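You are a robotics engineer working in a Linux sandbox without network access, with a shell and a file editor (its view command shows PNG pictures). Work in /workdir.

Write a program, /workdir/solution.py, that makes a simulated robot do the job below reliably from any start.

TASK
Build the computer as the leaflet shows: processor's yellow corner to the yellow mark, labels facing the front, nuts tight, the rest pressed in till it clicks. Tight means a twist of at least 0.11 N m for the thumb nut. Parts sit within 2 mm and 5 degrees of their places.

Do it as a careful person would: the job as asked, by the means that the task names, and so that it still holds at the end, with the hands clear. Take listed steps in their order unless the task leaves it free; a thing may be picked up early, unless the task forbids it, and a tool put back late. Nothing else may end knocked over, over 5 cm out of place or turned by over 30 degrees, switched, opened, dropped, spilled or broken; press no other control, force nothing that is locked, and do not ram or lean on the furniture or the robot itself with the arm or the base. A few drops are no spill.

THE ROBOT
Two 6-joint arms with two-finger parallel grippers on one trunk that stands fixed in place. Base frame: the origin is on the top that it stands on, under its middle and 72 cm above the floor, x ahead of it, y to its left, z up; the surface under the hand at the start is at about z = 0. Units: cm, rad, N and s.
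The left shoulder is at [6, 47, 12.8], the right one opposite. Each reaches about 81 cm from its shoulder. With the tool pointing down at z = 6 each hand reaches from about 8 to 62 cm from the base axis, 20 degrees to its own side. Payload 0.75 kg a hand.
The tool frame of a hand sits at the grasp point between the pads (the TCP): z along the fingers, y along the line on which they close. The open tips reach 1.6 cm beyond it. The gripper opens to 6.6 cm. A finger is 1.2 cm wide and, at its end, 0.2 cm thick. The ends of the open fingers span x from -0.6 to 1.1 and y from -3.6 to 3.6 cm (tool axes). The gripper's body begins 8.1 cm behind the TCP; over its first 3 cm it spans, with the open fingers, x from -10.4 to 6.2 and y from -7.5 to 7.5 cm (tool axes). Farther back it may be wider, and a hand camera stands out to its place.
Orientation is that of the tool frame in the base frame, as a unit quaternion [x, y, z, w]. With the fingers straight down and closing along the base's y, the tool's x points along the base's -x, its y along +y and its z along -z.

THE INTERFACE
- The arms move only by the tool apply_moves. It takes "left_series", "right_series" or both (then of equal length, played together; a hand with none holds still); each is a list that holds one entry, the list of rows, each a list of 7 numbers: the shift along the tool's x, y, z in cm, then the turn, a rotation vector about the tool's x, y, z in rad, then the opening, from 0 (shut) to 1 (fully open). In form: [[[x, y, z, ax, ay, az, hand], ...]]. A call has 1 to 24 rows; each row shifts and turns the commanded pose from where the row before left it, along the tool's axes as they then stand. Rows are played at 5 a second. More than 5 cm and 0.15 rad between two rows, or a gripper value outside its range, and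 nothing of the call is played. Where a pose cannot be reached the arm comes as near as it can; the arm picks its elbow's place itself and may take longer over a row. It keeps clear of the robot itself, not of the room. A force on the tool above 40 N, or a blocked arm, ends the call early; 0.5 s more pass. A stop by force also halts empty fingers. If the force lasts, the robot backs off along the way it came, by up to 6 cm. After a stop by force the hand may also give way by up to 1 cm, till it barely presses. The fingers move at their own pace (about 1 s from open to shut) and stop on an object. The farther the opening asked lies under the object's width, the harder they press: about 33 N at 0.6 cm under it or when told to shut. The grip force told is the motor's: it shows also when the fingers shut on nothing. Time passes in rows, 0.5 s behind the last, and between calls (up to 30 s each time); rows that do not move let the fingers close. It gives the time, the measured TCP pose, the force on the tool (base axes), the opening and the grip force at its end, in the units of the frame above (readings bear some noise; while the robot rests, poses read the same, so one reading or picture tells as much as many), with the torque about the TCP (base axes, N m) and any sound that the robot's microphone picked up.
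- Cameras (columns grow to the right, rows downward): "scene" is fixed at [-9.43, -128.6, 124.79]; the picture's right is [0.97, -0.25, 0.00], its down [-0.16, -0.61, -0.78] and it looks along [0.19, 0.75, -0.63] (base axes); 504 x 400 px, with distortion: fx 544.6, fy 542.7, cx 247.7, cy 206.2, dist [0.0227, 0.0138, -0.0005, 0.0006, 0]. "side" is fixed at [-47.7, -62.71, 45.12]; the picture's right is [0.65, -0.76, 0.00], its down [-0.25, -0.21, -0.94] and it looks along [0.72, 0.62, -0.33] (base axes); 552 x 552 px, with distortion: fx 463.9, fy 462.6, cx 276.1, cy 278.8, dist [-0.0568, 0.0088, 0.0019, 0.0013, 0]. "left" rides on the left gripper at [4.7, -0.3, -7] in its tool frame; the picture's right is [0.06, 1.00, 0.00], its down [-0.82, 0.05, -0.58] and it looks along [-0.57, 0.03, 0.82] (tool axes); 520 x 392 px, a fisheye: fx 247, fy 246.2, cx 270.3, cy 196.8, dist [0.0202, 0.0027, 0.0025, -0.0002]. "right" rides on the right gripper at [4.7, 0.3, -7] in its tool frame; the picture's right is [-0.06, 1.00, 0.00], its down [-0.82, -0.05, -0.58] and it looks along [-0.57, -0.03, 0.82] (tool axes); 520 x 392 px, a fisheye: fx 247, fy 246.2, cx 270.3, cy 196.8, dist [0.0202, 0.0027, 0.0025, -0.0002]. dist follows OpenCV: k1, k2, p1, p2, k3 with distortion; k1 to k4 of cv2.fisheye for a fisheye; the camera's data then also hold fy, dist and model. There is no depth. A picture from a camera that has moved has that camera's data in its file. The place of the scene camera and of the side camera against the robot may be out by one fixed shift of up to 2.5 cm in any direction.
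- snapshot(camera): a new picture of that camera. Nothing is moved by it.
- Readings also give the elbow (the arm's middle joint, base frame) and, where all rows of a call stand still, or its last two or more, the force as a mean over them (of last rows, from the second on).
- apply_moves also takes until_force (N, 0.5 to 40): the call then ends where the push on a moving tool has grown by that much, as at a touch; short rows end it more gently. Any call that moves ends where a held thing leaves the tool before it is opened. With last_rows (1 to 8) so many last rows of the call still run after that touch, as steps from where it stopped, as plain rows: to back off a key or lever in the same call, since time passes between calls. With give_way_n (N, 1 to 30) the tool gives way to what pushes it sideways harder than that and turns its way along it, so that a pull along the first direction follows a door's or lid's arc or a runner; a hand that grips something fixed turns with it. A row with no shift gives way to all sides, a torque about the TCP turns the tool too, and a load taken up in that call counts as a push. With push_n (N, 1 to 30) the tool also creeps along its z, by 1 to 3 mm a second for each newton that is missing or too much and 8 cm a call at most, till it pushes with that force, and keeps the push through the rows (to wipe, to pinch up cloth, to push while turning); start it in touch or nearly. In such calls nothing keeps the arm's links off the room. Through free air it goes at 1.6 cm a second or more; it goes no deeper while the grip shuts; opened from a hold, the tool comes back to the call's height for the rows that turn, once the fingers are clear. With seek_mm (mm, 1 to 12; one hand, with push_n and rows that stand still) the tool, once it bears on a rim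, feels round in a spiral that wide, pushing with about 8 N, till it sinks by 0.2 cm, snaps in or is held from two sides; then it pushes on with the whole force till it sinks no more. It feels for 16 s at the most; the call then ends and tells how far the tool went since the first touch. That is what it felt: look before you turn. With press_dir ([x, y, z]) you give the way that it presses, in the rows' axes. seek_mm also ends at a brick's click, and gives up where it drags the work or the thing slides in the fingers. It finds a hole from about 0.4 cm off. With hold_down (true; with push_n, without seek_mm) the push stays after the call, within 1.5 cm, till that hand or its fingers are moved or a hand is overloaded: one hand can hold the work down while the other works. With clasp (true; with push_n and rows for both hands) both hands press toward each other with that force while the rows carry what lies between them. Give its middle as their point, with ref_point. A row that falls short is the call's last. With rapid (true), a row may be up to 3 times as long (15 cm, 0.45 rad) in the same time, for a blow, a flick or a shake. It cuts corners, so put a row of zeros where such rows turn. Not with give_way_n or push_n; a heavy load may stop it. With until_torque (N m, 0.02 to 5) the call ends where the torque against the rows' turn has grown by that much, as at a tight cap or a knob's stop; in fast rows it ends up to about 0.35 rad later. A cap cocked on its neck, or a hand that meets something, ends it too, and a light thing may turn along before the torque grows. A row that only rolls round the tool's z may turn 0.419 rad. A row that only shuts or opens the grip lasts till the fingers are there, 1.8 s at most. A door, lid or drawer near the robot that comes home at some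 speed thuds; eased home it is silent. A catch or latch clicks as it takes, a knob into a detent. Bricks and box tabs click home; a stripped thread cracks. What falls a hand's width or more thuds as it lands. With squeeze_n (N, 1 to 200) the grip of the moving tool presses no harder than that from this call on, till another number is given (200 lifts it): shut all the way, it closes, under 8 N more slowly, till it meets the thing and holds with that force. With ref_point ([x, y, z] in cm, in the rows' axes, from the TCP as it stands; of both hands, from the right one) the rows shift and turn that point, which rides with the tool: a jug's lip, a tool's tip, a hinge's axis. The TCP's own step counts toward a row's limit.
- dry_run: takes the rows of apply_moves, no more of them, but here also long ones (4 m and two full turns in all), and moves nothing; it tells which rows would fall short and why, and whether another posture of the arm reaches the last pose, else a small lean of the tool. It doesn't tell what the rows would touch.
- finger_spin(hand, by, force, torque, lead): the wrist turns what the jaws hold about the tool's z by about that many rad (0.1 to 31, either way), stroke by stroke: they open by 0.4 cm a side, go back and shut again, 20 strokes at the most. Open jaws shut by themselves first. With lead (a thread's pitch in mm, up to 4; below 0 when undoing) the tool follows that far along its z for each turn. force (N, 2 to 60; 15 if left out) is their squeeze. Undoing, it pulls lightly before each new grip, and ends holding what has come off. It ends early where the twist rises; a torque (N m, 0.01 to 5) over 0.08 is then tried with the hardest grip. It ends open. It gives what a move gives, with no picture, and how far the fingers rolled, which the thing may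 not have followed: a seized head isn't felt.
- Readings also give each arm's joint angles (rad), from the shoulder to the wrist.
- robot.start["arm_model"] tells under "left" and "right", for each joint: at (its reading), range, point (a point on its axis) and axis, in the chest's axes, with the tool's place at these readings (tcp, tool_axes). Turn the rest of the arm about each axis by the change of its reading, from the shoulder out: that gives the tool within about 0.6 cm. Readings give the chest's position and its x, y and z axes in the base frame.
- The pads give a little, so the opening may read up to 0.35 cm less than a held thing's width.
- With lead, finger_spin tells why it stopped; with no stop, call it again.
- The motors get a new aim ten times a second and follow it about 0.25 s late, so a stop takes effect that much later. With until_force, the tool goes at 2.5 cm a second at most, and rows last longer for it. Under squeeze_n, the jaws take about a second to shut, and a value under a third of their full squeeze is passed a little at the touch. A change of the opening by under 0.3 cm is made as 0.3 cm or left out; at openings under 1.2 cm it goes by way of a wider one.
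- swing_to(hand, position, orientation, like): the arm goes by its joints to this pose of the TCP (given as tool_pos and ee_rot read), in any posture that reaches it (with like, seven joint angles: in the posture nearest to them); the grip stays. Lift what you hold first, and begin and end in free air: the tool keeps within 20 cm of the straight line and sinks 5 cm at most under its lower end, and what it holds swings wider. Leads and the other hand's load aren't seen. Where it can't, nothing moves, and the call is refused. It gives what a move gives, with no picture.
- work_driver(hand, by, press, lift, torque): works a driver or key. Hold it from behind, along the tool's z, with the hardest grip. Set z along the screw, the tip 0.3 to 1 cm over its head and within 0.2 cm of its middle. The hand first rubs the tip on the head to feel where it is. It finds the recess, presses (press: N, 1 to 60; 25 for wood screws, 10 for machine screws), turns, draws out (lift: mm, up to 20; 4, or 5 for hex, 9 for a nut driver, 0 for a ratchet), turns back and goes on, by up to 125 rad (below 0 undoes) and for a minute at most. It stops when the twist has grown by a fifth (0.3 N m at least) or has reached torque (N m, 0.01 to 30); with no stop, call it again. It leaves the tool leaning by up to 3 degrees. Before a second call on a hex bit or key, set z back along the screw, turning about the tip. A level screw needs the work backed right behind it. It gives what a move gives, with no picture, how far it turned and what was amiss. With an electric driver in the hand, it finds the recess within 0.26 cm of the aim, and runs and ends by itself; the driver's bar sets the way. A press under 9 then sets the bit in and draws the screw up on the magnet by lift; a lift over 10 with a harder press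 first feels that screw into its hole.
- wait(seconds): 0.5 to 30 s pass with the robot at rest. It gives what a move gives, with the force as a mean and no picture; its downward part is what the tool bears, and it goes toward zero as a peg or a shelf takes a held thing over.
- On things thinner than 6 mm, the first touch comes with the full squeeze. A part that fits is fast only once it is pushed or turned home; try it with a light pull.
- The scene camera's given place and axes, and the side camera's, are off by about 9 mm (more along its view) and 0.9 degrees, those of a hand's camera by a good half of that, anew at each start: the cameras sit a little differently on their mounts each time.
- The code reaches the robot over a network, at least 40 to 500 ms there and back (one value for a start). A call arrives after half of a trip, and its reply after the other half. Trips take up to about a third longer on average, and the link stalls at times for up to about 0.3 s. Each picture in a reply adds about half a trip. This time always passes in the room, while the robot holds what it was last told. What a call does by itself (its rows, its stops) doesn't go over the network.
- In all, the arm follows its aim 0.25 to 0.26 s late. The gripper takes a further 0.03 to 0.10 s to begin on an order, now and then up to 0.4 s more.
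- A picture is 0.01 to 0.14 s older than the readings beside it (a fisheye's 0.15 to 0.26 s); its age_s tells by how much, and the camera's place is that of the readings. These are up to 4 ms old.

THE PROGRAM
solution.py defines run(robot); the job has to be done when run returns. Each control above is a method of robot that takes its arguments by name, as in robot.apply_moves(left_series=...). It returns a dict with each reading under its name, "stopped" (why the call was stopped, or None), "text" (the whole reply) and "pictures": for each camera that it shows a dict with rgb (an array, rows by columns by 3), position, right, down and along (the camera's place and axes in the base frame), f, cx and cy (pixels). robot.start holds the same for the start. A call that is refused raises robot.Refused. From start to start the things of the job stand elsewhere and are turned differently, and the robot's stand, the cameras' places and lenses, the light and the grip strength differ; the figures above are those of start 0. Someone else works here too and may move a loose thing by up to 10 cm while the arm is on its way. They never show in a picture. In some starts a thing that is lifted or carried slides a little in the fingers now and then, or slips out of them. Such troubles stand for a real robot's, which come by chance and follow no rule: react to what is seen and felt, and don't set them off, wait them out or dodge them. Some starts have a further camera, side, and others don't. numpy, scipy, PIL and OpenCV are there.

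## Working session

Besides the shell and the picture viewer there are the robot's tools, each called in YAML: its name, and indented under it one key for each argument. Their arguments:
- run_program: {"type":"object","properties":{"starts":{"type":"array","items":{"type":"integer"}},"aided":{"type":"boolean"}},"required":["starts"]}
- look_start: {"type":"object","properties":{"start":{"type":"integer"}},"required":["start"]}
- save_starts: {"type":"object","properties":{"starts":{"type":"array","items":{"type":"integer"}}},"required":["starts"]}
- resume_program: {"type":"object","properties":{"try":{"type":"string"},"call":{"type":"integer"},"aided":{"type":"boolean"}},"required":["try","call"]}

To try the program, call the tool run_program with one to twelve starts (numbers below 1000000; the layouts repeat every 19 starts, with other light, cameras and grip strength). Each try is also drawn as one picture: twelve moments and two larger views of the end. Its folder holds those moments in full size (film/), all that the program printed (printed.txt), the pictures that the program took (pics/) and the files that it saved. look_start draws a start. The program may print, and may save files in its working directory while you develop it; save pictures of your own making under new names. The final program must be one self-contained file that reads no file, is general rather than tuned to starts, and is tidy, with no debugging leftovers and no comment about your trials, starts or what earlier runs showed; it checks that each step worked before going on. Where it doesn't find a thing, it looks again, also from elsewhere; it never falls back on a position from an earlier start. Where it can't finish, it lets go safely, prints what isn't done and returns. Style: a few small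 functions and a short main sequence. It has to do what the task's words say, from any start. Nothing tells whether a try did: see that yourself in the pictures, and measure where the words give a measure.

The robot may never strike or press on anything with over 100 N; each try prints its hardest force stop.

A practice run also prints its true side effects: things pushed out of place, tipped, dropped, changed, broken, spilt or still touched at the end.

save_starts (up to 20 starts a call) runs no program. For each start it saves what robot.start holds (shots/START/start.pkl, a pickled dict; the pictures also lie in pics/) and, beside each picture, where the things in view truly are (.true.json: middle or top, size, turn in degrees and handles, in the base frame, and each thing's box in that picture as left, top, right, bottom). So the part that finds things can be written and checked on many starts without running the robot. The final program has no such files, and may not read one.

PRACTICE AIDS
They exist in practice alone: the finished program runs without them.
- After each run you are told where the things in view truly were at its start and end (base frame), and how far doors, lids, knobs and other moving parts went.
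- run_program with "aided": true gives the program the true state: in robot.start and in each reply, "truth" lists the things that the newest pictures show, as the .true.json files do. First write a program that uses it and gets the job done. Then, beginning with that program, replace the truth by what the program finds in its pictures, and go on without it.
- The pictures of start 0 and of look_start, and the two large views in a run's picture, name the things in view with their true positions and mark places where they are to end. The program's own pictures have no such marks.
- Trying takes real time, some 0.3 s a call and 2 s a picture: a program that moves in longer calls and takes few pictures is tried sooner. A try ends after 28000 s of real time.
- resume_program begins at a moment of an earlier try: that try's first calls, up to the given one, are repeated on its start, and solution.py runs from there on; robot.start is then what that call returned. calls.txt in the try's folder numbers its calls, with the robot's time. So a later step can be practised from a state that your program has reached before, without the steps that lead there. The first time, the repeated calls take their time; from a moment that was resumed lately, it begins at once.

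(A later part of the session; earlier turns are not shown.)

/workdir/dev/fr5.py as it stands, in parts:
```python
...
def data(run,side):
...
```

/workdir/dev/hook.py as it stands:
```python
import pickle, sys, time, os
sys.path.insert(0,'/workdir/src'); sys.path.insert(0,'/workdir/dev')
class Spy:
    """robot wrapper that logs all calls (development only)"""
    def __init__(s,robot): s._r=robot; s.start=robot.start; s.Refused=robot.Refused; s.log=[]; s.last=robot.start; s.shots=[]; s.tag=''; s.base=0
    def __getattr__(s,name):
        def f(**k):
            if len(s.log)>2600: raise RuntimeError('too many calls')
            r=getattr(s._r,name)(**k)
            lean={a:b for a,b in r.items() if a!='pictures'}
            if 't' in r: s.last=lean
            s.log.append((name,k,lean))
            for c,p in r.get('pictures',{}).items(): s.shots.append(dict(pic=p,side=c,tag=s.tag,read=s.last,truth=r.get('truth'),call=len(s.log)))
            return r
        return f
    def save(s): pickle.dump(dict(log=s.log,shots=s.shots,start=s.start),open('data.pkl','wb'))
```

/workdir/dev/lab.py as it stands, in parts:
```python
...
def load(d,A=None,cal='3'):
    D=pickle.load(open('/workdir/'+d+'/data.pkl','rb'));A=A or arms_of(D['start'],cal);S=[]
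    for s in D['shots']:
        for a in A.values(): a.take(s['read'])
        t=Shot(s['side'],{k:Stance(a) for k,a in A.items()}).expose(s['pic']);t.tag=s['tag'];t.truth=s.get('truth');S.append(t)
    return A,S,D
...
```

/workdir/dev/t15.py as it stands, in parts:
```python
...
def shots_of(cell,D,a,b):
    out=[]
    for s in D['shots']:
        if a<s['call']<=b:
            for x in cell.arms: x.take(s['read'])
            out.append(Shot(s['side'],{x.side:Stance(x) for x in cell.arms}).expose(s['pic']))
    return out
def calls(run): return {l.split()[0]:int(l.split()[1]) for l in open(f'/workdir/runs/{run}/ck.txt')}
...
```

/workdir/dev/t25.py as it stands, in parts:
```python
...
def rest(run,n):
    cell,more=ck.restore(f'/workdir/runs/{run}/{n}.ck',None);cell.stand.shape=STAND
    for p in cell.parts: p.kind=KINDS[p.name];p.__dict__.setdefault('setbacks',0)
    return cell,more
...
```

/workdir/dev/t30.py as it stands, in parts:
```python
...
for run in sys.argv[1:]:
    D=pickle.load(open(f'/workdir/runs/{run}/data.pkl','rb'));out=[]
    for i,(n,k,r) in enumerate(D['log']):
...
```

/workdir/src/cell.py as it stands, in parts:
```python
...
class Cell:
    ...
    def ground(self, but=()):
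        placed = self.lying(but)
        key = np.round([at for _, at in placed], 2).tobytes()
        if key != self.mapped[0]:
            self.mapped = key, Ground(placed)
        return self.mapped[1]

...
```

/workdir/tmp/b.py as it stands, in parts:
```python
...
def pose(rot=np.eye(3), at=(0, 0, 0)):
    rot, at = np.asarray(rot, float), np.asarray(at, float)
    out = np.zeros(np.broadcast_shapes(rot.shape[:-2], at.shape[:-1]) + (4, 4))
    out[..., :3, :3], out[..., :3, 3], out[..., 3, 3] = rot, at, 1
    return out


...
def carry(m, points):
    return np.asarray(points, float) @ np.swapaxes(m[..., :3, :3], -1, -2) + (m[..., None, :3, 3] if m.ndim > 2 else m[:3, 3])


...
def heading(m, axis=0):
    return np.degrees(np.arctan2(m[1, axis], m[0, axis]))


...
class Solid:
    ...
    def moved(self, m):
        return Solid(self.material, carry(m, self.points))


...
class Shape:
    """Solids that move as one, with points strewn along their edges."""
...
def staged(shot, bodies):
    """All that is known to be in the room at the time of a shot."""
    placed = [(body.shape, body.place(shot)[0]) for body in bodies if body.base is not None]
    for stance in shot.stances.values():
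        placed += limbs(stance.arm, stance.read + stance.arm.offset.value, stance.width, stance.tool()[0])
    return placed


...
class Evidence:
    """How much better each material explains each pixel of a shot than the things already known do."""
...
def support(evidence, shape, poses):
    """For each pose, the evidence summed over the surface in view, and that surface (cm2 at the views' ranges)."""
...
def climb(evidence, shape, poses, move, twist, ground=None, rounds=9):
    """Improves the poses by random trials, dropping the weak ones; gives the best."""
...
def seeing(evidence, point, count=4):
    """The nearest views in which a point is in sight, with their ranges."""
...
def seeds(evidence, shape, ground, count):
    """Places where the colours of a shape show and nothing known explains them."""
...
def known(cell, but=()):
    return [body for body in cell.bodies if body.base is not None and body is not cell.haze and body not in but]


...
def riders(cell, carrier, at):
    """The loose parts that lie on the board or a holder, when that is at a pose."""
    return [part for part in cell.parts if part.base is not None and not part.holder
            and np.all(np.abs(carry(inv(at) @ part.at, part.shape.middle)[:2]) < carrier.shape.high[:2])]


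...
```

View /workdir/runs/054_start55/film.png

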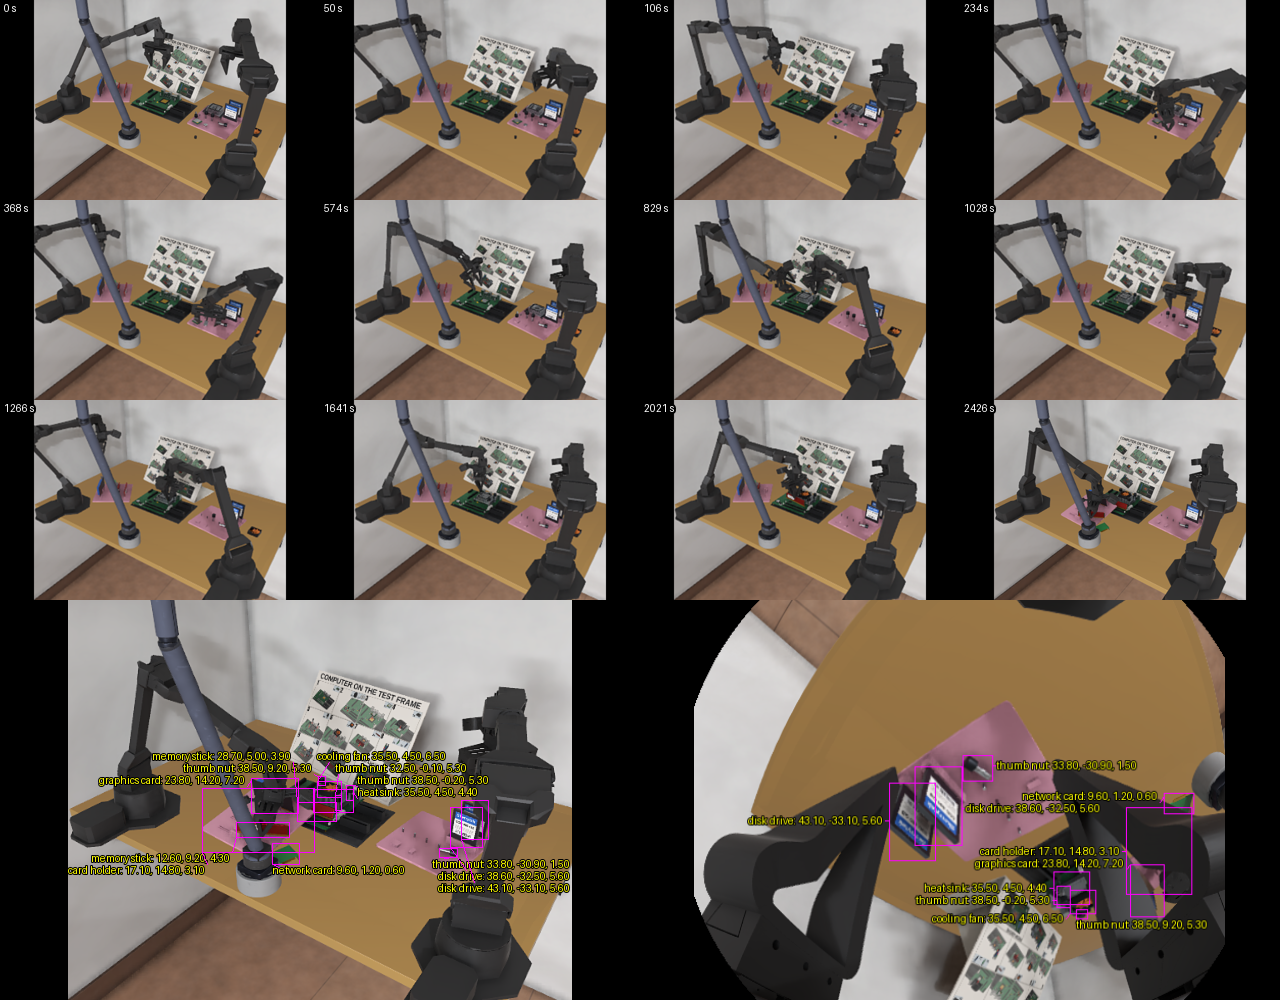

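```bash
cd /workdir; grep -n "" runs/054_start55/log.txt | sed -n '/@in9/,$p' | cut -c1-220 | head -40; cat dev/v8.py; cat dev/t14.py
```

```text
215:@in9 1244
216:    merits [367, 344]
217:    refined ['135/190', '73/109']
218:memory stick l 0.4 tilt 0 
219:    refined ['126/170', '73/107', '178/190']
220:    straddle 2.16 [-0.03  0.02 -0.19]    held 135 162 [0.03 0.05 2.06] [-1.89 -1.51 -0.17]
221:    held 152 355 [-0.    0.05  2.2 ] [-0.52 -1.09  0.04]
222:    carrier board 570 0.19
223:    moved [-2.12  8.43  0.04  0.   -0.   -0.48] 0.03
224:    ## off left [-0.13 -0.49  1.39] [  8.62   4.88  -4.33   3.98 -15.1   16.54]
225:    ## off left [-0.15 -0.59  1.36] [ 11.62  20.98   6.39  10.33 -21.18   7.22]
226:    blocked [1.39 1.36] [-0.15 -0.59  1.36] None
227:!! the left hand was held up ['', '']
228:@trouble10 1279
229:    held 334 375 [ 0.02 -0.03  2.07] [-0.14 -0.31  0.01]
230:memory stick l 0.4 tilt 0 
231:    ## off left [-0.96 -0.47  0.94] [-2.79 -9.3   7.91  4.11 -0.84  6.1 ]
232:    slid? True 127 270 171 271 [-0.03 -0.16 -0.   -0.1   0.01 -0.01]
233:    carrier board 522 0.25
234:    moved [-5.84  5.81  0.04  0.   -0.    0.37] 0.03
235:    ## off left [-0.98 -0.75  1.97] [15.62  1.41  7.91  6.71 -9.16  6.1 ]
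236:    ## off left [-1.08 -0.97  1.21] [ 26.86  28.97   7.91  21.65 -15.89 -13.6 ]
237:    ## off left [-1.12 -0.95  0.41] [ 49.7   42.66  18.04  33.42 -19.66 -13.6 ]
238:    ## off left [-1.05 -0.82 -0.25] [ 74.37  42.66  28.29  42.04 -21.06  -9.34]
239:    ## ['stopped in row 2 (left hand): the arm was blocked (hand on something outside); the commanded pose is now the measured one'] [25.81  4.38  7.37] [-1.15  0.53  1.33  0.05  1.41  0.45]
240:    blocked [ 1.97  1.21  0.41 -0.25 -0.26 -0.25 -0.14] [-0.45  0.02 -0.13] stopped in row 2 (left hand): the arm was blocked (hand on something outside); the commanded pose is now the measured one
241:!! the left hand was held up ['', '']
242:@trouble10b 1301
243:    slid? False 63 352 306 356 [ 0.01 -0.49  1.97 -0.31 -0.01  0.01]
244:    held 306 356 [ 0.01  0.45 -0.12] [19.8 -0.5  0.1]
245:!! no way to hold the memory stick ['', '']
246:@trouble10c 1309
247:    held 241 314 [ 0.02  0.43 -0.16] [19.31 -0.44 -0.06]
248:!! no way to hold the memory stick ['', '']
249:@trouble10d 1315
250:    held 220 300 [ 0.02  0.4  -0.19] [19.15 -0.28 -0.13]
251:!! no way to hold the memory stick ['', '']
252:@trouble10e 1322
253:@end10 1322
254:    blocked [1.09 0.68 0.67] [-0.08 -0.46  0.67] None
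from lab import *
D=pickle.load(open('/workdir/runs/'+sys.argv[1]+'/data.pkl','rb'));B=int(os.environ.get('B',0));a,b=map(int,sys.argv[2:4]);ims=[]
for s in D['shots']:
    if a<=s['call']+B<=b and (len(sys.argv)<5 or s['side']==sys.argv[4]):
        im=np.ascontiguousarray((255*(s['pic']['rgb']/255.)**.7).astype(np.uint8)[::-1,::-1]);cv2.putText(im,f"{s['call']+B} {s['side']}",(2,14),0,.5,(255,255,0),1);ims.append(im)
print(len(ims));tile(ims[:6],3)
from lab import *
np.set_printoptions(linewidth=250,suppress=True,precision=2)
D=pickle.load(open('/workdir/runs/'+sys.argv[1]+'/data.pkl','rb'));a,b=map(int,sys.argv[2:4]);s=sys.argv[4]
for i in range(a,b):
    n,k,r=D['log'][i-1]
    if 't' not in r: continue
    rows=np.array(k.get(s+'_series',[[[0]*7]])[0]);J=np.array(r[s+'_joint angles'])
    print(i,len(rows),rows.sum(0)[[0,1,2,5]],''.join(a[0] for a in k if 'series' not in a),np.array(r[s+'_tool_pos']),(J[[1,3,5]]*1e3).round().astype(int),np.array(r[s+'_contact_force']).round().astype(int),r[s+'_wrist_torque'][2],r[s+'_grip_width'],(r['stopped'] or '')[14:60])
```

```bash
cd /workdir/dev; python v8.py 054_start55 1244 1275; python t14.py 054_start55 1244 1280 left; grep -n "carrier" ../runs/054_start55/log.txt | tail -12
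```

```text
5
1244 4 [-0.1   0.02 -4.29  0.  ]  [28.32  5.29  9.59] [ 456 1370 1332] [ 0  0 -7] 0.0 2.18 
1245 1 [0 0 0 0]  [28.31  5.27  9.77] [ 454 1368 1332] [ 2 -4 -4] 0.0 2.18 
1246 3 [ 0.18 -0.03  0.57 -0.  ]  [28.32  5.29  9.79] [ 454 1368 1333] [ 4 -6 -1] 0.03 6.61 
1247 16 [18.48 -1.73  9.    1.05]  [35.51 26.73  8.75] [ 499 1536 1773] [ 1 -1  3] -0.06 6.61 
1248 1 [0 0 0 0] s [35.49 26.74  8.73] [ 499 1538 1773] [ 1 -2  2] -0.07 6.61 
1250 10 [  3.74 -13.86   4.98  -0.23]  [31.2  41.09  9.94] [-347 2386  918] [ 8 -4  2] 0.03 6.61 
1251 1 [0 0 0 0] s [31.18 41.09  9.93] [-347 2386  918] [ 8 -3  0] 0.02 6.61 
1253 3 [-0.19 -0.17  0.05  0.  ]  [30.97 41.16  9.83] [-354 2395  918] [ 8 -2  0] 0.0 2.13 
1254 24 [-6.08 -3.75 -2.57 -2.59]  [30.54 36.26 12.05] [-183 2145 1246] [0 1 4] 0.04 2.13 
1255 6 [-0.19 -1.52  4.76 -0.42]  [31.01 34.97  7.26] [ -65 2196 1093] [1 0 5] -0.04 2.13 
1256 3 [ 0.05  0.19 -0.05 -0.  ]  [30.77 35.02  7.03] [ -65 2206 1089] [ 6 -3  1] -0.02 6.58 
1257 1 [0 0 0 0] s [30.75 35.03  7.01] [ -65 2206 1089] [ 5 -3  1] -0.04 6.58 
1259 3 [ 0.01  0.04 -0.01 -0.  ]  [30.74 35.07  7.  ] [ -65 2208 1089] [ 4 -2 -2] 0.07 2.18 
1260 3 [-0.4  -0.55  1.7   0.01]  [31.21 34.88  5.51] [ -17 2211 1038] [-1  1  3] 0.11 2.18 
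1261 2 [-0.19 -0.01 -0.13  0.  ]  [31.31 35.03  5.41] [ -16 2211 1038] [-3  2  0] -0.01 2.18 
1262 2 [-0.15 -0.1  -0.67 -0.  ]  [31.32 35.08  5.54] [ -16 2208 1045] [ 0 -1 -8] -0.04 2.18 
1263 2 [ 0.08 -0.28 -0.1  -0.  ]  [31.35 34.98  5.67] [ -19 2208 1044] [ 0  2 -4] -0.06 2.18 
1264 2 [0.24 0.55 2.18 0.  ]  [31.1  35.12  4.41] [   0 2238  993] [ 0 -2  6] -0.04 2.18 
1265 2 [-0.14 -0.38 -0.15  0.  ]  [31.1  35.06  4.24] [  10 2232 1000] [-10   5   5] 0.05 2.13 
1266 2 [-0.35 -0.18 -0.64 -0.  ]  [31.35 35.01  4.25] [  10 2229  991] [-2  1 -4] 0.07 2.18 
1267 3 [0.21 0.2  0.4  0.  ]  [31.37 34.97  4.28] [  10 2229  991] [-4  2  0] -0.05 0.5 
1268 5 [ 0.02  0.13 -4.4   0.  ]  [31.35 34.97  7.83] [ -58 2168 1129] [  1   1 -14] -0.06 0.5 
1269 1 [0 0 0 0] s [31.38 34.95  7.86] [ -58 2166 1129] [  2   0 -14] -0.05 0.5 
1271 24 [ -5.05 -23.92  -8.35   2.02]  [26.17 10.64 15.6 ] [ 216 1531 1405] [ -7  13 -11] 0.0 0.5 
1272 8 [-5.11  0.38  7.45  0.16]  [26.14  5.08  9.15] [ 419 1445 1269] [-8 14  4] -0.05 0.48 
1273 1 [0 0 0 0]  [26.13  4.95  9.18] [ 421 1443 1267] [-7 10  5] -0.02 0.48 
1274 1 [0 0 0 0] s [26.13  4.93  9.17] [ 421 1443 1267] [-7 11  5] -0.04 0.48 
1277 3 [ 0.34  0.16  1.58 -0.01]  [26.11  4.76  9.09] [ 424 1440 1265] [-10  12  21] -0.03 0.48 
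1278 3 [ 0.41  0.12  1.12 -0.01]  [26.09  4.66  9.06] [ 426 1438 1262] [-11  14  35] 0.0 0.48 
1279 2 [-1.22 -0.28 -3.31  0.03]  [26.1   4.56  9.14] [ 426 1435 1260] [-8 12  0] 0.05 0.48 
125:    carrier board 721 0.7
132:    carrier board 462 0.78
159:    carrier board 686 0.63
164:    carrier board 561 0.73
172:    carrier board 481 0.7
183:    carrier board 540 0.71
193:    carrier board 533 0.82
199:    carrier board 394 0.64
203:    carrier board 394 0.67
210:    carrier board 532 0.7
222:    carrier board 570 0.19
233:    carrier board 522 0.25
```

View /workdir/tmp/m.png

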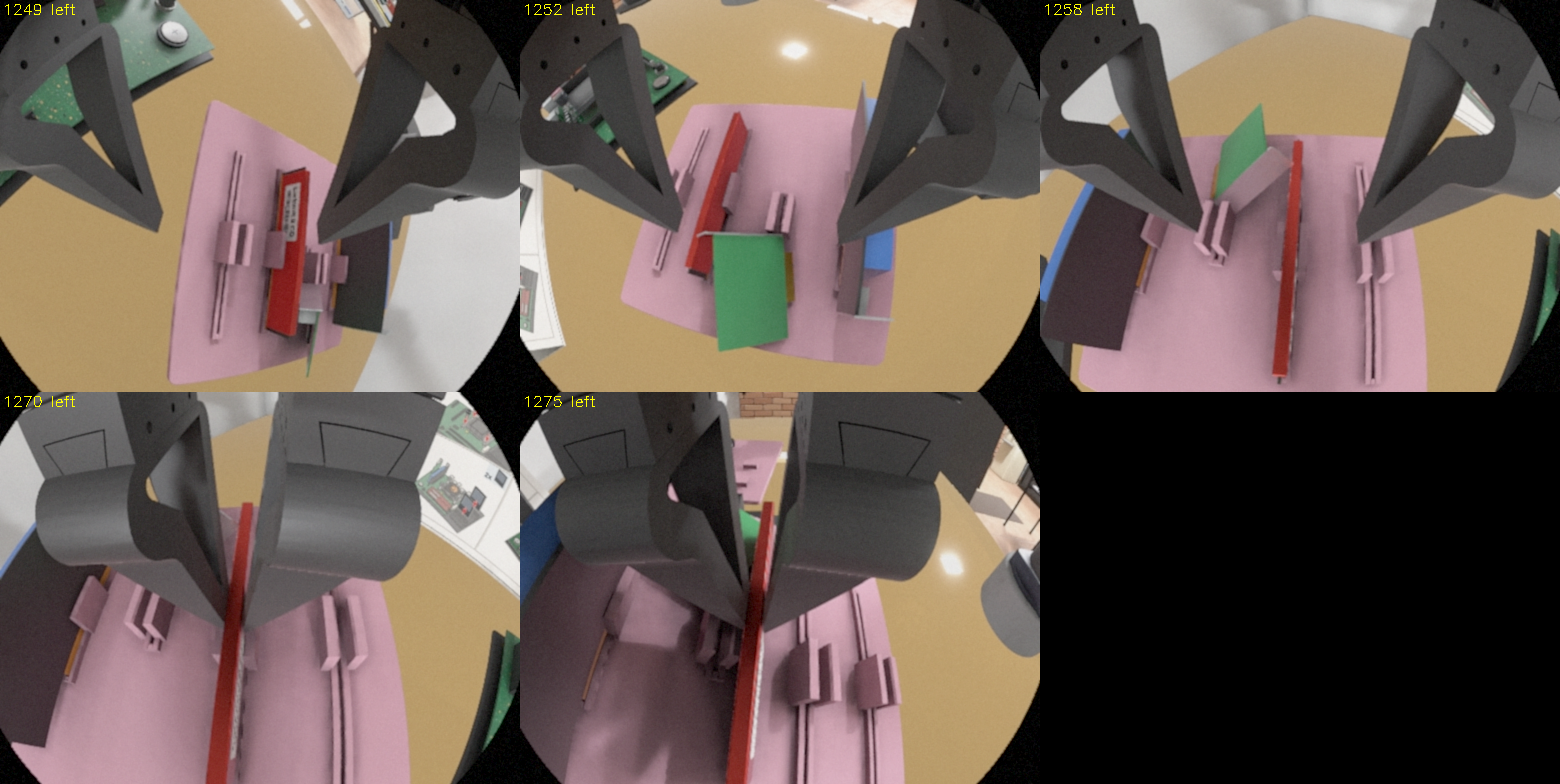

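```bash
cd /workdir/dev; cat t25.py | head -20; cat > t31.py <<'EOF'
from t25 import *
cell=rest('054_start55','in9');part=cell.parts[10]
print(part.mat,part.shape.high,part.at[2,2],[p.name for p in riders(cell,part.mat,part.mat.at)],part.mat.shape.high,carry(inv(part.mat.at)@part.at,part.shape.middle))
EOF
python t31.py; grep -c "carrier rack" ../runs/05*/log.txt | grep -v ":0"; grep -n "racked" ../src/work.py; ls -la ../src/
```

```text
from t15 import *
def rest(run,n):
    cell,more=ck.restore(f'/workdir/runs/{run}/{n}.ck',None);cell.stand.shape=STAND
    for p in cell.parts: p.kind=KINDS[p.name];p.__dict__.setdefault('setbacks',0)
    return cell,more
if __name__=='__main__':
  for n in ('trouble11','in14'):
    cell,more=rest('052_start32',n);part=cell.parts[11]
    print(n,part.at.round(2))
    for arm in cell.arms:
        o=Options(cell,arm,part,part.at,4,0);f=np.flatnonzero(np.isfinite(o.cost));print(arm.side,[(i,part.kind.grasps[1][i],o.cost[i].round(1)) for i in f])
        o=Options(cell,arm,part,cell.board.at@part.seat,2.8,.3);print(' place',arm.side,np.sort(o.cost)[:5])
    if n=='trouble11':
        S=more['last'][0];tile([view(s,carry(part.at,part.shape.middle),8,[part,cell.rack,cell.parts[12]],n=480) for s in S],2)
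  cell,more=rest('052_start31','end7');print([(a.side,a.read,a.aim,a.bias) for a in cell.arms]);print(cell.parts[7].at,cell.parts[7].holder)
../runs/050_start25/log.txt:1
../runs/051_start27/log.txt:1
../runs/051_start28/log.txt:2
../runs/052_start30/log.txt:11
../runs/052_start31/log.txt:1
../runs/052_start32/log.txt:3
../runs/053_start37/log.txt:3
../runs/053_start47/log.txt:1
../runs/054_start52/log.txt:4
../runs/054_start54/log.txt:4
../runs/054_start57/log.txt:5
114:    racked = part.mat and part.shape.high[2] > 1 and part.at[2, 2] > 0.8 and part in riders(cell, part.mat, part.mat.at)
121:    if racked:
124:    if (arm.tool @ arm.trim - taken)[2, 3] < 2.6 or (racked and not in_place(cell, cell.shoot(arm), part.mat)[0]):
total 156
drwxr-xr-x 3 agent agent  4096 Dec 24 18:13 .
drwxr-xr-x 9 agent agent  4096 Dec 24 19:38 ..
drwxr-xr-x 2 agent agent  4096 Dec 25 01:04 __pycache__
-rw-r--r-- 1 agent agent 11056 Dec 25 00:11 arm.py
-rw-r--r-- 1 agent agent  8475 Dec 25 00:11 cell.py
-rw-r--r-- 1 agent agent 13901 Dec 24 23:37 finder.py
-rw-r--r-- 1 agent agent  2284 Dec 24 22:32 geo.py
-rw-r--r-- 1 agent agent   571 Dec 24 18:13 head.txt
-rw-r--r-- 1 agent agent  5011 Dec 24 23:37 model.py
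-rw-r--r-- 1 agent agent  5483 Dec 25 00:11 parts.py
-rw-r--r-- 1 agent agent  9204 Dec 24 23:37 plan.py
-rw-r--r-- 1 agent agent  7485 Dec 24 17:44 search.py
-rw-r--r-- 1 agent agent  6764 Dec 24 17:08 solid.py
-rw-r--r-- 1 agent agent  3044 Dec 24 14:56 space.py
-rw-r--r-- 1 agent agent  4423 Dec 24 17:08 survey.py
-rw-r--r-- 1 agent agent  8356 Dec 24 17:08 vision.py
-rw-r--r-- 1 agent agent 23065 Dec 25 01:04 work.py
-rw-r--r-- 1 agent agent  3786 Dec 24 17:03 world.pyTraceback (most recent call last):
  File "/workdir/dev/t31.py", line 2, in <module>
    cell=rest('054_start55','in9');part=cell.parts[10]
                                        ^^^^^^^^^^
AttributeError: 'tuple' object has no attribute 'parts'
```

```bash
cd /workdir/dev; cat > t31.py <<'EOF'
from t25 import *
for n in ('survey','in8','in9'):
    cell,_=rest('054_start55',n);part=cell.parts[10]
    print(cell.rack.at.round(2),cell.tray.at.round(2))
    print(part.mat.name,part.shape.high,part.at[2,2],[p.name for p in riders(cell,part.mat,part.mat.at)],part.mat.shape.high,carry(inv(part.mat.at)@part.at,part.shape.middle))
EOF
python t31.py; head -20 ../runs/054_start55/log.txt
```

```text
[[ -1.    -0.07   0.    36.95]
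 [  0.07  -1.     0.   -25.72]
 [  0.     0.     1.     0.  ]
 [  0.     0.     0.     1.  ]] [[ 0.56  0.83 -0.   29.95]
 [-0.83  0.56  0.   37.23]
 [ 0.    0.    1.    0.01]
 [ 0.    0.    0.    1.  ]]
rack [0.28 6.68 3.42] 0.9992455836610556 ['coin cell', 'processor', 'heat sink', 'thumb nut', 'thumb nut', 'thumb nut', 'thumb nut', 'drive', 'drive'] [10.75 10.5   2.5 ] [  9.46 -59.72   1.97]
[[ -0.99  -0.13   0.    36.83]
 [  0.13  -0.99  -0.   -26.46]
 [  0.     0.     1.     0.  ]
 [  0.     0.     0.     1.  ]] [[ 0.56  0.83 -0.   29.95]
 [-0.83  0.56  0.   37.23]
 [ 0.    0.    1.    0.01]
 [ 0.    0.    0.    1.  ]]
rack [0.28 6.68 3.42] 0.9992455836610556 ['thumb nut', 'drive', 'drive'] [10.75 10.5   2.5 ] [ 13.43 -59.7    1.97]
[[ -0.99  -0.13   0.    36.83]
 [  0.13  -0.99  -0.   -26.46]
 [  0.     0.     1.     0.  ]
 [  0.     0.     0.     1.  ]] [[ 0.56  0.83 -0.   30.  ]
 [-0.83  0.56  0.   37.17]
 [ 0.    0.    1.    0.01]
 [ 0.    0.    0.    1.  ]]
rack [0.28 6.68 3.42] 0.9992455529977559 ['thumb nut', 'drive', 'drive'] [10.75 10.5   2.5 ] [ 13.36 -59.65   1.97]
    merits [23, 37, 51]
    refined ['39/41', '45/46']
    dot [0.91 0.3 ] [-0. -0.  1.]
beeper r 3.7 tilt 20 
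    refined ['39/41', '37/38', '30/39']
    straddle 0.41 [-0.02 -0.07 -0.04]    held 24 32 [-0.    0.01  0.62] [-0.3   0.02  0.  ]
    carrier board 650 0.73
    held 8 21 [-0.    0.07  0.52] [0.09 0.03 0.  ]
    slid? True 8 21 23 37 [ 0.   -0.29 -0.11 -0.09 -0.    0.  ]
    held 16 28 [-0.    0.05  0.55] [ 3.91 -0.03  0.  ]
    blocked [0.23 0.24 0.18] [-0.04  0.1   0.25] None
    held 12 22 [0.   0.04 0.56] [ 4.05 -0.05  0.  ]
    held 8 19 [0.01 0.05 0.54] [ 3.99 -0.07 -0.  ]
  lined 5 [ 0.05 -0.06  0.08] [ 0.  -0.1  0.1]
@over0 156
    entered [-0.03 -0.1   0.4 ]  0N [-0.05 -0.1   0.4 ]    4N [-0.05 -0.08  0.38]    8N [0.01 0.05 0.23]    8N [-0.01  0.03  0.13]    12N [-0.03  0.02  0.13]  
@let0 165
    carrier board 477 0.73
  0N [ 0.02 -0.11  0.05]    4N [-0.   -0.13  0.03]    8N [-0.02 -0.08 -0.01] CLICK 
@in0 179
```

```bash
cd /workdir; cat src/survey.py src/search.py; sed -n 1,80p dev/lab.py; cat dev/ck.py
```

```text
from cell import *


# ---------------------------------------------------------------- calibrating on the board and surveying the table

def furnish(cell, board):
    cell.desk.put(board, 1e-3)


def known(cell, but=()):
    return [body for body in cell.bodies if body.base is not None and body is not cell.haze and body not in but]


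def sight_board(cell, shot):
    """Finds the board in a shot of an arm not yet calibrated; gives its pose as that camera has it, or None."""
    evidence = [(Evidence(shot, [(DESK, shift(34, 0, -5))] + staged(shot, [])), 30)]
    x, y, yaw = np.mgrid[20:46:1.5, -16:21:1.5, -0.3:0.31:0.1].reshape(3, -1)
    at = climb(evidence, BOARD, pose(rot(2, yaw), np.c_[x, y, 0 * x]), 1.0, 0.05)
    total, area = support(evidence, BOARD, at[None])
    return at if total > 2 * area > 300 else None


def align(cell, shot, at):
    """Corrects a shot's stance by the board, which it seems to see at the given pose."""
    stance = shot.stances[shot.side]
    tool, spread = stance.tool()[0], stance.error.spread
    stance.error.value, stance.error.spread = to_twist(inv(tool) @ cell.board.at @ inv(at) @ tool), Guess(5, 0.2).spread
    found = hits(fit([shot], known(cell), [cell.board], [stance.error], (16, 11, 7, 4, 3), lambda body: 5))
    stance.error.spread = spread
    return found.mean() > 0.55 and len(found) > 150


def calibrate(cell, shots, marks, reaches=(4, 3)):
    """Fits both arms' offsets and the marks' poses to the shots."""
    guesses = [guess for arm in cell.arms for guess in (arm.offset, arm.footing, arm.mount_error)]
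    measured = marks + [finger for arm in cell.arms for finger in cell.fingers[arm]]
    return fit(shots, known(cell), measured, guesses + [body.error for body in marks] + stance_errors(shots), reaches, lambda body: 6)


def board_shots(cell, arm, shots):
    """Looks at the board from poses that differ in every joint, calibrating as it goes."""
    cell.clear_away(cell.other(arm))
    used = []
    for attempt in range(14):
        centre = cell.board.at if used or cell.board.base is not None else shift(31, 2) @ shift(*RANDOM.normal(size=2) * 2 * attempt)
        choices = cell.viewpoints(arm, carry(centre, [(0, 3, 2)]), *((17, 28) if used else (30, 34)), None, lowest=35 if used else 55)
        points = carry(centre, BOARD.skin[0][BOARD.skin[1][:, 2] > 0])
        share = np.array([cell.in_sight(arm, q, points, [])[0].mean() for q in choices])
        fresh = np.abs((choices[:, None] - (used or [arm.joints])) * (3, 2, 2, 1.5, 1.5, 0.8)).sum(-1).min(1)
        shot = cell.look_from(arm, cell.reachable(arm, choices, np.minimum(share, 0.7) * 12 + (fresh if used else -0.2 * fresh)))
        at = cell.board.at if len(used) > 1 else sight_board(cell, shot)
        if at is not None and cell.board.base is None:
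            cell.board.put(shift(*at[:2, 3]) @ turn(2, heading(at)), 5, 5, 0.03, 0.001, 0.001, 0.2)
            furnish(cell, cell.board.at)
        if at is not None and align(cell, shot, at):
            used.append(arm.joints)
            shots.append(shot)
            calibrate(cell, shots, [cell.board], (4,))
            furnish(cell, cell.board.at)
        elif not shots:
            cell.board.base = None
        if len(used) == 5:
            return
    raise Trouble("the board was not found")


def table_shots(cell, arm, region, count, near=24, far=32):
    """Pictures that between them show the points of a region, from more than one side if they can."""
    placed = cell.lying([cell.haze]) + cell.figure(cell.other(arm))
    choices = cell.viewpoints(arm, region, near, far, None, 110, 50)
    worth = []
    for q in choices:
        seen, sight = cell.in_sight(arm, q, region, placed)
        worth.append(seen * np.clip((50 - np.linalg.norm(sight, axis=1)) / 15, 0, 1) * (unit(sight)[:, 2] < -0.5))
    worth, have, shots = np.array(worth), np.zeros(len(region)), []
    for _ in range(count):
        merits = (0.4 ** have - 0.4 ** (have + worth)).sum(1)
        shots.append(cell.look_from(arm, cell.reachable(arm, choices, merits * (1 - 0.04 * np.abs(choices - arm.joints).max(1)))))
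        have += worth[np.abs(choices - arm.joints).sum(1).argmin()]
    return shots


def half_table(arm):
    region = np.stack(np.meshgrid(np.arange(3, 66, 4.0), np.arange(-2, 57, 4.0) * np.sign(arm.root[1]), 1.5), -1).reshape(-1, 3)
    return region[np.linalg.norm((region - arm.root)[:, :2], axis=1) > 12]
from world import *


# ---------------------------------------------------------------- finding a shape by its colours

CUBE = pose(Rotation.create_group("O").as_matrix())
RANDOM = np.random.default_rng(1)


class Evidence:
    """How much better each material explains each pixel of a shot than the things already known do."""

    def __init__(self, shot, placed):
        self.shot, self.camera = shot, shot.camera()[0]
        tones = tone(cv2.resize(shot.rgb, None, fx=0.5, fy=0.5, interpolation=cv2.INTER_AREA))
        pixels = np.stack(np.mgrid[:tones.shape[0], :tones.shape[1]][::-1], -1) * 2 + 0.5
        self.rays = shot.lens.rays(pixels).reshape(-1, 3) @ self.camera[:3, :3].T
        self.misfits = np.stack([misfit(tones, m) for m in INDEX.values()])
        self.misfits = np.minimum(self.misfits, self.misfits[0] + 0.5) * ~shot.glare[::2, ::2]
        self.distance, self.material = np.where(shot.lens.inside(pixels), np.inf, -1), np.zeros(pixels.shape[:2], int)
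        self.add(placed)

    def add(self, placed):
        distance, material = (a.reshape(self.distance.shape) for a in trace(placed, self.camera[:3, 3], self.rays))
        self.material = np.where(distance < self.distance, material, self.material)
        self.distance = np.minimum(distance, self.distance)
        known = self.misfits.copy()
        known[[INDEX["unknown"], INDEX["backdrop"]]] = self.misfits.min(0)
        around = [np.roll(self.material, step, (0, 1)) for step in ((0, 0), (1, 1), (-1, 1), (1, -1), (-1, -1))]
        self.gains = np.clip(np.take_along_axis(known, np.array(around), 0).min(0) - self.misfits, -1.7, 3)

    def at(self, points):
        """Row and column of points (camera frame), and whether nothing known hides them."""
        column, row = np.moveaxis(self.shot.lens.project(points) / 2 + 0.25, -1, 0).astype(int)
        row, column = row.clip(0, self.distance.shape[0] - 1), column.clip(0, self.distance.shape[1] - 1)
        return row, column, np.sqrt(np.einsum("...i,...i", points, points)) < self.distance[row, column] + 0.4


def support(evidence, shape, poses):
    """For each pose, the evidence summed over the surface in view, and that surface (cm2 at the views' ranges)."""
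    points, normals, materials = shape.skin
    total = area = np.zeros(len(poses))
    for view, far in evidence:
        m = inv(view.camera) @ poses
        there = carry(m, points).astype(np.float32)
        row, column, seen = view.at(there)
        facing = (inv(m)[:, :3, 3] @ normals.T - (points * normals).sum(1)).clip(0) * seen * far ** 2 * np.einsum("...i,...i", there, there) ** -1.5
        total, area = total + (facing * view.gains[materials, row, column]).sum(1), area + facing.sum(1)
    return total, area


def jiggled(shape, poses, move, twist):
    """Random poses near the given ones; twist is a spread of angles, or one for each base axis."""
    size = np.exp(RANDOM.uniform(-1.5, 0.5, (2, len(poses), 1)))
    turns = Rotation.from_rotvec(RANDOM.normal(size=(len(poses), 3)) * twist * size[0]).as_matrix()
    middles = carry(poses, shape.middle[None])[:, 0] + RANDOM.normal(size=(len(poses), 3)) * (1, 1, 0.5) * move * size[1]
    return pose(turns @ poses[:, :3, :3], middles) @ shift(*-shape.middle)


def rested(shape, poses, ground):
    """The poses lowered or raised till they rest on the ground: mostly on the table or a mat, else on anything."""
    points = carry(poses, shape.hull_points)
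    floor = np.minimum(ground.height(points), np.where(RANDOM.random((len(poses), 1)) < 0.7, 0.6, 9))
    return pose(at=np.outer((floor - points[..., 2]).max(1), Z)) @ poses


def climb(evidence, shape, poses, move, twist, ground=None, rounds=9):
    """Improves the poses by random trials, dropping the weak ones; gives the best."""
    scores = support(evidence, shape, poses)[0]
    for done in np.linspace(0, 1, rounds):
        keep = np.argsort(-scores)[:int(20 - 17 * done)]
        trials = jiggled(shape, np.repeat(poses[keep], 120 // len(keep), 0), move * 0.25 ** done, np.multiply(twist, 0.25 ** done))
        trials = rested(shape, trials, ground) if ground else trials
        trials = np.concatenate([poses[keep, None], trials.reshape(len(keep), -1, 4, 4)], 1)
        scores = support(evidence, shape, trials.reshape(-1, 4, 4))[0].reshape(len(keep), -1)
        poses, scores = trials[np.arange(len(keep)), scores.argmax(1)], scores.max(1)
    return poses[scores.argmax()]


def seeing(evidence, point, count=4):
    """The nearest views in which a point is in sight, with their ranges."""
    found = []
    for view in evidence:
        there = carry(inv(view.camera), point + np.r_[np.eye(3), -np.eye(3)[:2]])
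        found.append((view, np.linalg.norm(there.mean(0)), view.at(there)[2].mean()))
    return [(view, far) for view, far, share in sorted(found, key=lambda f: f[1] / (f[2] + 1e-6))[:count] if share]


def seeds(evidence, shape, ground, count):
    """Places where the colours of a shape show and nothing known explains them."""
    step = float(np.clip(np.median(shape.high - shape.low) / 5, 0.3, 1.5))
    grid = np.stack(np.meshgrid(np.arange(-3, 70, step), np.arange(-58, 62, step), 0, indexing="ij"), -1)[:, :, 0]
    grid[..., 2] = ground.height(grid) + np.clip((shape.high - shape.low).min() / 2, 0.2, 1.5)
    materials, total, views = np.unique(shape.skin[2]), 0, 0.7
    share = np.bincount(shape.skin[2], np.linalg.norm(shape.skin[1], axis=1))[materials]
    for view in evidence:
        there = carry(inv(view.camera), grid.reshape(-1, 3)).reshape(grid.shape)
        row, column, seen = view.at(there)
        seen = seen * (np.linalg.norm(there, axis=-1) < 60) * (grid[..., 2] < 8)
        gains = view.gains[materials[share > 0.15 * share.sum()]].max(0)
        total, views = total + seen * gains[row, column].clip(-1), views + seen
    inner, outer = (cv2.GaussianBlur(total / views, (0, 0), np.median(shape.high - shape.low) / step * wide) for wide in (0.28, 0.9))
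    heat, found = (inner - 0.7 * outer) * np.where(ground.height(grid) < 0.7, 1, 0.5) * (inner > -0.3), []
    while len(found) < count and heat.max() > 0.05:
        found.append(grid[np.unravel_index(heat.argmax(), heat.shape)])
        heat[np.linalg.norm((grid - found[-1])[..., :2], axis=-1) < np.linalg.norm(shape.high - shape.low) * 0.5] = 0
    return found


def scattered(shape, point, ground, lies, count=500):
    """Random poses of a shape that rests about a point on one of the ways it may lie."""
    poses = pose(rot(2, RANDOM.uniform(0, 2 * np.pi, count))) @ lies[RANDOM.integers(len(lies), size=count)] @ shift(*-shape.middle)
    poses[:, :3, 3] += point + RANDOM.normal(size=(count, 3)) * np.linalg.norm(shape.high - shape.low) / 8
    return rested(shape, poses, ground)


def match(evidence, shape, poses, move, twist, ground=None):
    """The best pose that climbing from the given ones finds, and its score for a view."""
    evidence = seeing(evidence, np.median(carry(poses, shape.middle[None])[:, 0], 0))
    best = climb(evidence, shape, poses, move, twist, ground)
    if ground:
        size = shape.high - shape.low
        alike = CUBE[np.abs(np.abs(CUBE[:, :3, :3]) @ size - size).max(1) < 0.35 * size.max()]
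        flips = best @ shift(*shape.middle) @ alike @ shift(*-shape.middle)
        best = climb(evidence, shape, np.concatenate([flips, rested(shape, flips, ground)]), move / 2, np.add(twist, 0.1) / 2)
    return best, support(evidence, shape, best[None])[0][0] / (len(evidence) + 0.7)
"""offline tools: load logged shots as Shot objects, overlays, geometry refinement"""
import sys;sys.path.insert(0,'/workdir/dev')
from hook import *
from space import *
import os
CAL3=dict(left=([-0.82,-0.05,-0.13,2.7,0.42,0.],[0.24,-0.07,0.28,*np.radians([0.24,0.34,-0.16])]),right=([-1.17,0.14,-0.39,1.08,2.39,-0.71],[0.2,-0.07,-0.18,*np.radians([-0.28,0.94,-1.14])]))
def arms_of(start,cal=None):
    class F: pass
    F.start=start;A={s:Arm(F,s) for s in('left','right')}
    if cal=='3':
        if os.path.exists('/workdir/dev/cal3.pkl'):
            c=pickle.load(open('/workdir/dev/cal3.pkl','rb'))
            for s,a in A.items(): a.offset.value,a.mount,a.mount_error.value,a.footing.value=(list(c[s])+[np.zeros(6)])[:4]
        else:
            for s,a in A.items(): a.offset.value=np.radians(CAL3[s][0])*a.signs;a.mount_error.value=np.array(CAL3[s][1])
    return A
def load(d,A=None,cal='3'):
    D=pickle.load(open('/workdir/'+d+'/data.pkl','rb'));A=A or arms_of(D['start'],cal);S=[]
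    for s in D['shots']:
        for a in A.values(): a.take(s['read'])
        t=Shot(s['side'],{k:Stance(a) for k,a in A.items()}).expose(s['pic']);t.tag=s['tag'];t.truth=s.get('truth');S.append(t)
    return A,S,D
def tile(ims,cols,f='/workdir/tmp/m.png'):
    h=max(i.shape[0] for i in ims);w=max(i.shape[1] for i in ims);m=np.zeros((h*-(-len(ims)//cols),w*cols,3),np.uint8)
    for k,i in enumerate(ims): m[k//cols*h:k//cols*h+i.shape[0],k%cols*w:k%cols*w+i.shape[1]]=i
    cv2.imwrite(f,m[...,::-1])
def view(shot,target,half,bodies=(),n=380,gamma=.6,wire=True,outlines=(),others=()):
    """upright pinhole close-up with the model's visible edges"""
    C=shot.camera()[0];target=np.array(target,float);d=target-C[:3,3];r=np.linalg.norm(d);d/=r;u=unit(np.cross(d,Z+[1e-3,0,0]));v=np.cross(d,u)
    i,j=np.meshgrid(*[np.linspace(-half,half,n)]*2);P=target+i[...,None]*u+j[...,None]*v
    im=cv2.remap(shot.rgb,shot.lens.project(carry(inv(C),P)),None,cv2.INTER_CUBIC);im=np.ascontiguousarray((255*(np.clip(im,0,255)/255.)**gamma).astype(np.uint8))
    def dots(W,col,rad=0):
        q=W-C[:3,3];ok=q@d>.1;q=q[ok];xy=(np.c_[q@u,q@v]*r/(q@d)[:,None]+half)/(2*half)*(n-1)
        for x,y in np.round(xy).astype(int):
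            if 0<=x<n and 0<=y<n: cv2.circle(im,(int(x),int(y)),rad,col,-1)
    if wire:
        placed=[(b.shape,b.place(shot)[0]) for b in [*bodies,*others] if getattr(b,'base',0) is not None]
        for b in bodies:
            if getattr(b,'base',0) is None: continue
            W=[]
            for s in b.shape.solids:
                for (p,q),nn in s.edges:
                    if nn[0]@nn[1]<.9: W.append(np.linspace(p,q,int(np.linalg.norm(p-q)/(half*2/n*5))+2))
            W=carry(b.place(shot)[0],np.concatenate(W));q=W-C[:3,3];far=np.linalg.norm(q,axis=1)
            dots(W[trace(placed,C[:3,3],q/far[:,None])[0]>far-.03],(255,0,255))
    for o in outlines:
        if o.shot is shot:
            f=o.measure(3);p,a=o.in_camera();ok=np.isfinite(f)
            dots(carry(C,p[~ok]),(255,0,0),1);dots(carry(C,(p+a*f[:,None]*np.linalg.norm(p,axis=1)[:,None]/shot.lens.focus)[ok]),(0,255,255),1)
    cv2.putText(im,f"az{np.degrees(np.arctan2(-d[1],-d[0])):.0f} el{np.degrees(np.arcsin(-d[2])):.0f} r{r:.0f}",(2,12),0,.45,(255,255,0),1);return im
def best(S,target,n,elmax=90,dmax=30,bodies=()):
    c=[]
    for s in S:
        C=s.camera()[0];d=np.array(target)-C[:3,3];r=np.linalg.norm(d)
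        if r<dmax and s.lens.inside(s.lens.project(carry(inv(C),target)),35) and np.degrees(np.arcsin(-d[2]/r))<elmax and trace(staged(s,bodies),C[:3,3],d[None]/r)[0][0]>r-1: c.append((s,d/r,r))
    if not c: return []
    V=np.array([x[1] for x in c]);w=1/np.array([x[2] for x in c])**2;sel=[int(np.argmax(w))]
    while len(sel)<min(n,len(c)): sel.append(int(np.argmax(np.min(np.linalg.norm(V[:,None]-V[sel],axis=-1),1)*w)))
    return [c[i][0] for i in sel]
def refine(body,outlines,reach,sig=.15):
    """one step on the bounding boxes of the body's solids; returns (lo,hi,sd) per solid"""
    sol=body.shape.solids;n=len(sol);H=np.tile(np.eye(6)/sig**2,(n,1,1));B=np.zeros((n,6));cnt=np.zeros(n)
    lo=np.array([s.points.min(0) for s in sol]);hi=np.array([s.points.max(0) for s in sol])
    for o in outlines:
        if o.body is not body: continue
        f,sl=o.measure(reach),o.slopes();ok=np.isfinite(f);k=o.marks[ok,12].astype(int);g=sl[ok,:3]@body.place(o.shot)[0][:3,:3];f=f[ok]
        t=(o.marks[ok,:3]-lo[k])/(hi-lo)[k];J=np.c_[g*(1-t),g*t];w=1/(1+(f/(.4*reach))**2)**2*.3
        np.add.at(H,k,w[:,None,None]*J[:,:,None]*J[:,None]);np.add.at(B,k,(w*f)[:,None]*J);np.add.at(cnt,k,1)
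    d=np.linalg.solve(H,B[...,None])[...,0];sd=np.sqrt(np.diagonal(np.linalg.inv(H),axis1=1,axis2=2))
    l2,h2=lo+d[:,:3],hi+d[:,3:];thin=h2-l2<.01;m=(l2+h2)/2;l2=np.where(thin,m-.005,l2);h2=np.where(thin,m+.005,h2)
    body.shape=Shape(*[Solid(s.material,l2[i]+(s.points-lo[i])/(hi-lo)[i]*(h2-l2)[i]) for i,s in enumerate(sol)])
    return l2,h2,sd,cnt
def report(body,res):
    l,h,sd,cnt=res
    for i,s in enumerate(body.shape.solids):
        q=lambda v,e:f"{v:.2f}"+('?' if e>.06 else '')
        if cnt[i]>10: print(i,s.material,' '.join(f"{'xyz'[a]} {q(l[i,a],sd[i,a])}..{q(h[i,a],sd[i,a+3])}" for a in range(3)),f"c {(l+h)[i,0]/2:.2f},{(l+h)[i,1]/2:.2f} n{cnt[i]:.0f}")
def rms(outlines):
    f=np.concatenate([o.measure(3) for o in outlines]);return f"n {len(f)} found {np.isfinite(f).mean():.2f} mad {np.nanmedian(np.abs(f)):.2f}"
def savecal(A): pickle.dump({s:(a.offset.value,a.mount,a.mount_error.value,a.footing.value) for s,a in A.items()},open('/workdir/dev/cal3.pkl','wb'))
"""checkpoints of the Cell for resumed tries (development only)"""
from hook import *
import model,world,parts,cell as cellmod,io,numpy as np
def named():
    d={}
    for m in(model,world,cellmod,parts):
        for k,v in vars(m).items():
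            if type(v).__name__=='Shape': d[k]=v
    for k,v in parts.KINDS.items(): d['K'+k]=v
    for k,v in world.FINGERS.items(): d['F%d'%k]=v
    return d
def save(cell,name,**more):
    ids={id(v):k for k,v in named().items()};ids[id(cell.robot)]='robot';m=cell.mapped;cell.mapped=None,None;last=cell.__dict__.pop('last',None)
    class P(pickle.Pickler):
        def persistent_id(s,o): return ids.get(id(o))
    P(open(name+'.ck','wb')).dump((cell,more));cell.mapped=m;cell.last=last
    n=getattr(cell.robot,'log',None)
    if n is not None: open('ck.txt','a').write(f'{name} {len(n)+cell.robot.base}\n')
def restore(path,robot):
    d=named();d['robot']=robot
    class U(pickle.Unpickler):
        def persistent_load(s,k): return d[k]
    cell,more=U(open(path,'rb')).load()
    for p,n in zip(cell.parts,sum(parts.leaflet_steps(cell.tray,cell.rack),[])): p.seat,p.home=n.seat,n.home
    return cell,more
```

```bash
cd /workdir/dev; cat > t32.py <<'EOF'
# both holders at both seeds
from t25 import *
import glob
for run in sys.argv[1:]:
    cell,_=rest(run,'survey');D=pickle.load(open(f'/workdir/runs/{run}/data.pkl','rb'));a=calls(run)['survey']
    S=shots_of(cell,D,0,a);wide=[s for k,s in enumerate(S) if len(S)==24 and (5<=k<12 or k>=17)] or S
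    was=[h.at[:2,3] for h in(cell.tray,cell.rack)]
    for b in cell.parts+[cell.tray,cell.rack]: b.base=None
    cell.haze.put(np.eye(4),1)
    evidence=[Evidence(shot,staged(shot,known(cell))) for shot in wide];out=[]
    for point in sorted(seeds(evidence,TRAY,cell.ground([cell.haze]),2),key=lambda p:p[1]):
        for holder in(cell.tray,cell.rack):
            full=Shape(*holder.shape.solids,*[s.moved(part.home) for part in cell.parts if part.mat is holder for s in part.shape.solids])
            views=seeing(evidence,point,5);x,y,yaw=np.mgrid[-6:6.1:1.5,-6:6.1:1.5,0:6.28:0.17].reshape(3,-1)
            at=climb(views,full,pose(rot(2,yaw),np.c_[x,y,0*x]+point*(1,1,0)),0.7,(0.005,0.005,0.06));total,area=support(views,full,at[None])
            out.append(f"{holder.name}@{at[1,3]:.0f}/{np.degrees(heading(at)):.0f} q{total[0]/(area[0]+50):.2f} t{total[0]:.0f}")
    print(run,len(S),np.array(was).round(),' | '.join(out),flush=True)
EOF
python t32.py 054_start55 054_start52 054_start54 054_start57 053_start34 053_start37 053_start47 053_start49 052_start29 052_start30 052_start31 052_start32 051_start27 051_start28 2>&1 | tr -d '\n' | sed 's/05[0-9]_/\n&/g'
```

```text
054_start55 24 [[ 30.  37.] [ 37. -26.]] tray@-26/-357 q1.97 t3753 | rack@-26/10068 q1.81 t3570 | tray@37/-3444 q1.97 t4008 | rack@37/1976 q2.09 t4421
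054_start52 24 [[ 31. -27.] [ 28.  38.]] tray@-27/421 q2.41 t4405 | rack@-27/-9835 q2.12 t4058 | tray@38/1019 q1.87 t3557 | rack@38/1455 q2.05 t4088
054_start54 24 [[ 31. -25.] [ 30.  38.]] tray@-25/-60 q2.51 t5009 | rack@-24/-10049 q2.02 t3966 | tray@38/-1323 q1.80 t3990 | rack@37/-1310 q2.18 t4856
054_start57 24 [[ 30. -25.] [ 27.  38.]] tray@-25/-158 q2.56 t4679 | rack@-25/-10155 q2.07 t3832 | tray@38/-386 q2.05 t3737 | rack@38/-49 q2.05 t3910
053_start34 24 [[ 28. -31.] [ 29.  34.]] tray@-31/-99 q2.44 t4736 | rack@-31/-9934 q2.04 t4105 | tray@34/5438 q2.11 t3870 | rack@33/452 q2.38 t4450
053_start37 25 [[ 37. -25.] [ 31.  35.]] tray@-25/-154 q2.06 t3528 | rack@-26/4774 q1.74 t3378 | tray@35/-914 q1.98 t3668 | rack@34/-858 q2.04 t4060
053_start47 24 [[ 36. -30.] [ 32.  38.]] tray@-30/22 q2.56 t4666 | rack@-30/-5158 q2.13 t4166 | tray@37/1782 q2.08 t4654 | rack@38/2159 q2.28 t5159
053_start49 24 [[ 29. -25.] [ 33.  35.]] tray@-25/-54 q2.49 t4686 | rack@-25/-10223 q2.10 t3864 | tray@35/-1633 q1.96 t3708 | rack@35/-1559 q2.09 t4256
052_start29 24 [[ 37. -27.] [ 32.  39.]] tray@-27/-631 q2.34 t4518 | rack@-27/-5833 q1.97 t4140 | tray@38/-2024 q1.82 t3604 | rack@38/-1837 q2.05 t4160
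052_start30 24 [[ 29. -26.] [ 33.  35.]] tray@-25/-80 q2.53 t4639 | rack@-25/-10232 q2.08 t3927 | tray@35/-1715 q1.96 t3838 | rack@35/-1543 q2.11 t4270
052_start31 24 [[ 37. -25.] [ 39.  39.]] tray@-25/101 q2.36 t4039 | rack@-25/-9912 q1.90 t3561 | tray@39/-557 q2.03 t4249 | rack@38/-493 q2.30 t4990
052_start32 24 [[ 28. -26.] [ 29.  33.]] tray@-26/-57 q2.06 t4013 | rack@-25/-9761 q1.72 t3618 | tray@33/-507 q2.05 t4013 | rack@33/-394 q2.29 t4322
051_start27 24 [[ 34. -27.] [ 33.  34.]] tray@-27/201 q2.49 t4940 | rack@-27/-9936 q2.12 t4416 | tray@34/5005 q2.14 t4566 | rack@34/8 q2.39 t5259
051_start28 24 [[ 36. -30.] [ 32.  38.]] tray@-30/60 q2.52 t4181 | rack@-30/226 q2.00 t3773 | tray@38/-8530 q2.22 t4575 | rack@38/1854 q2.33 t5254
```

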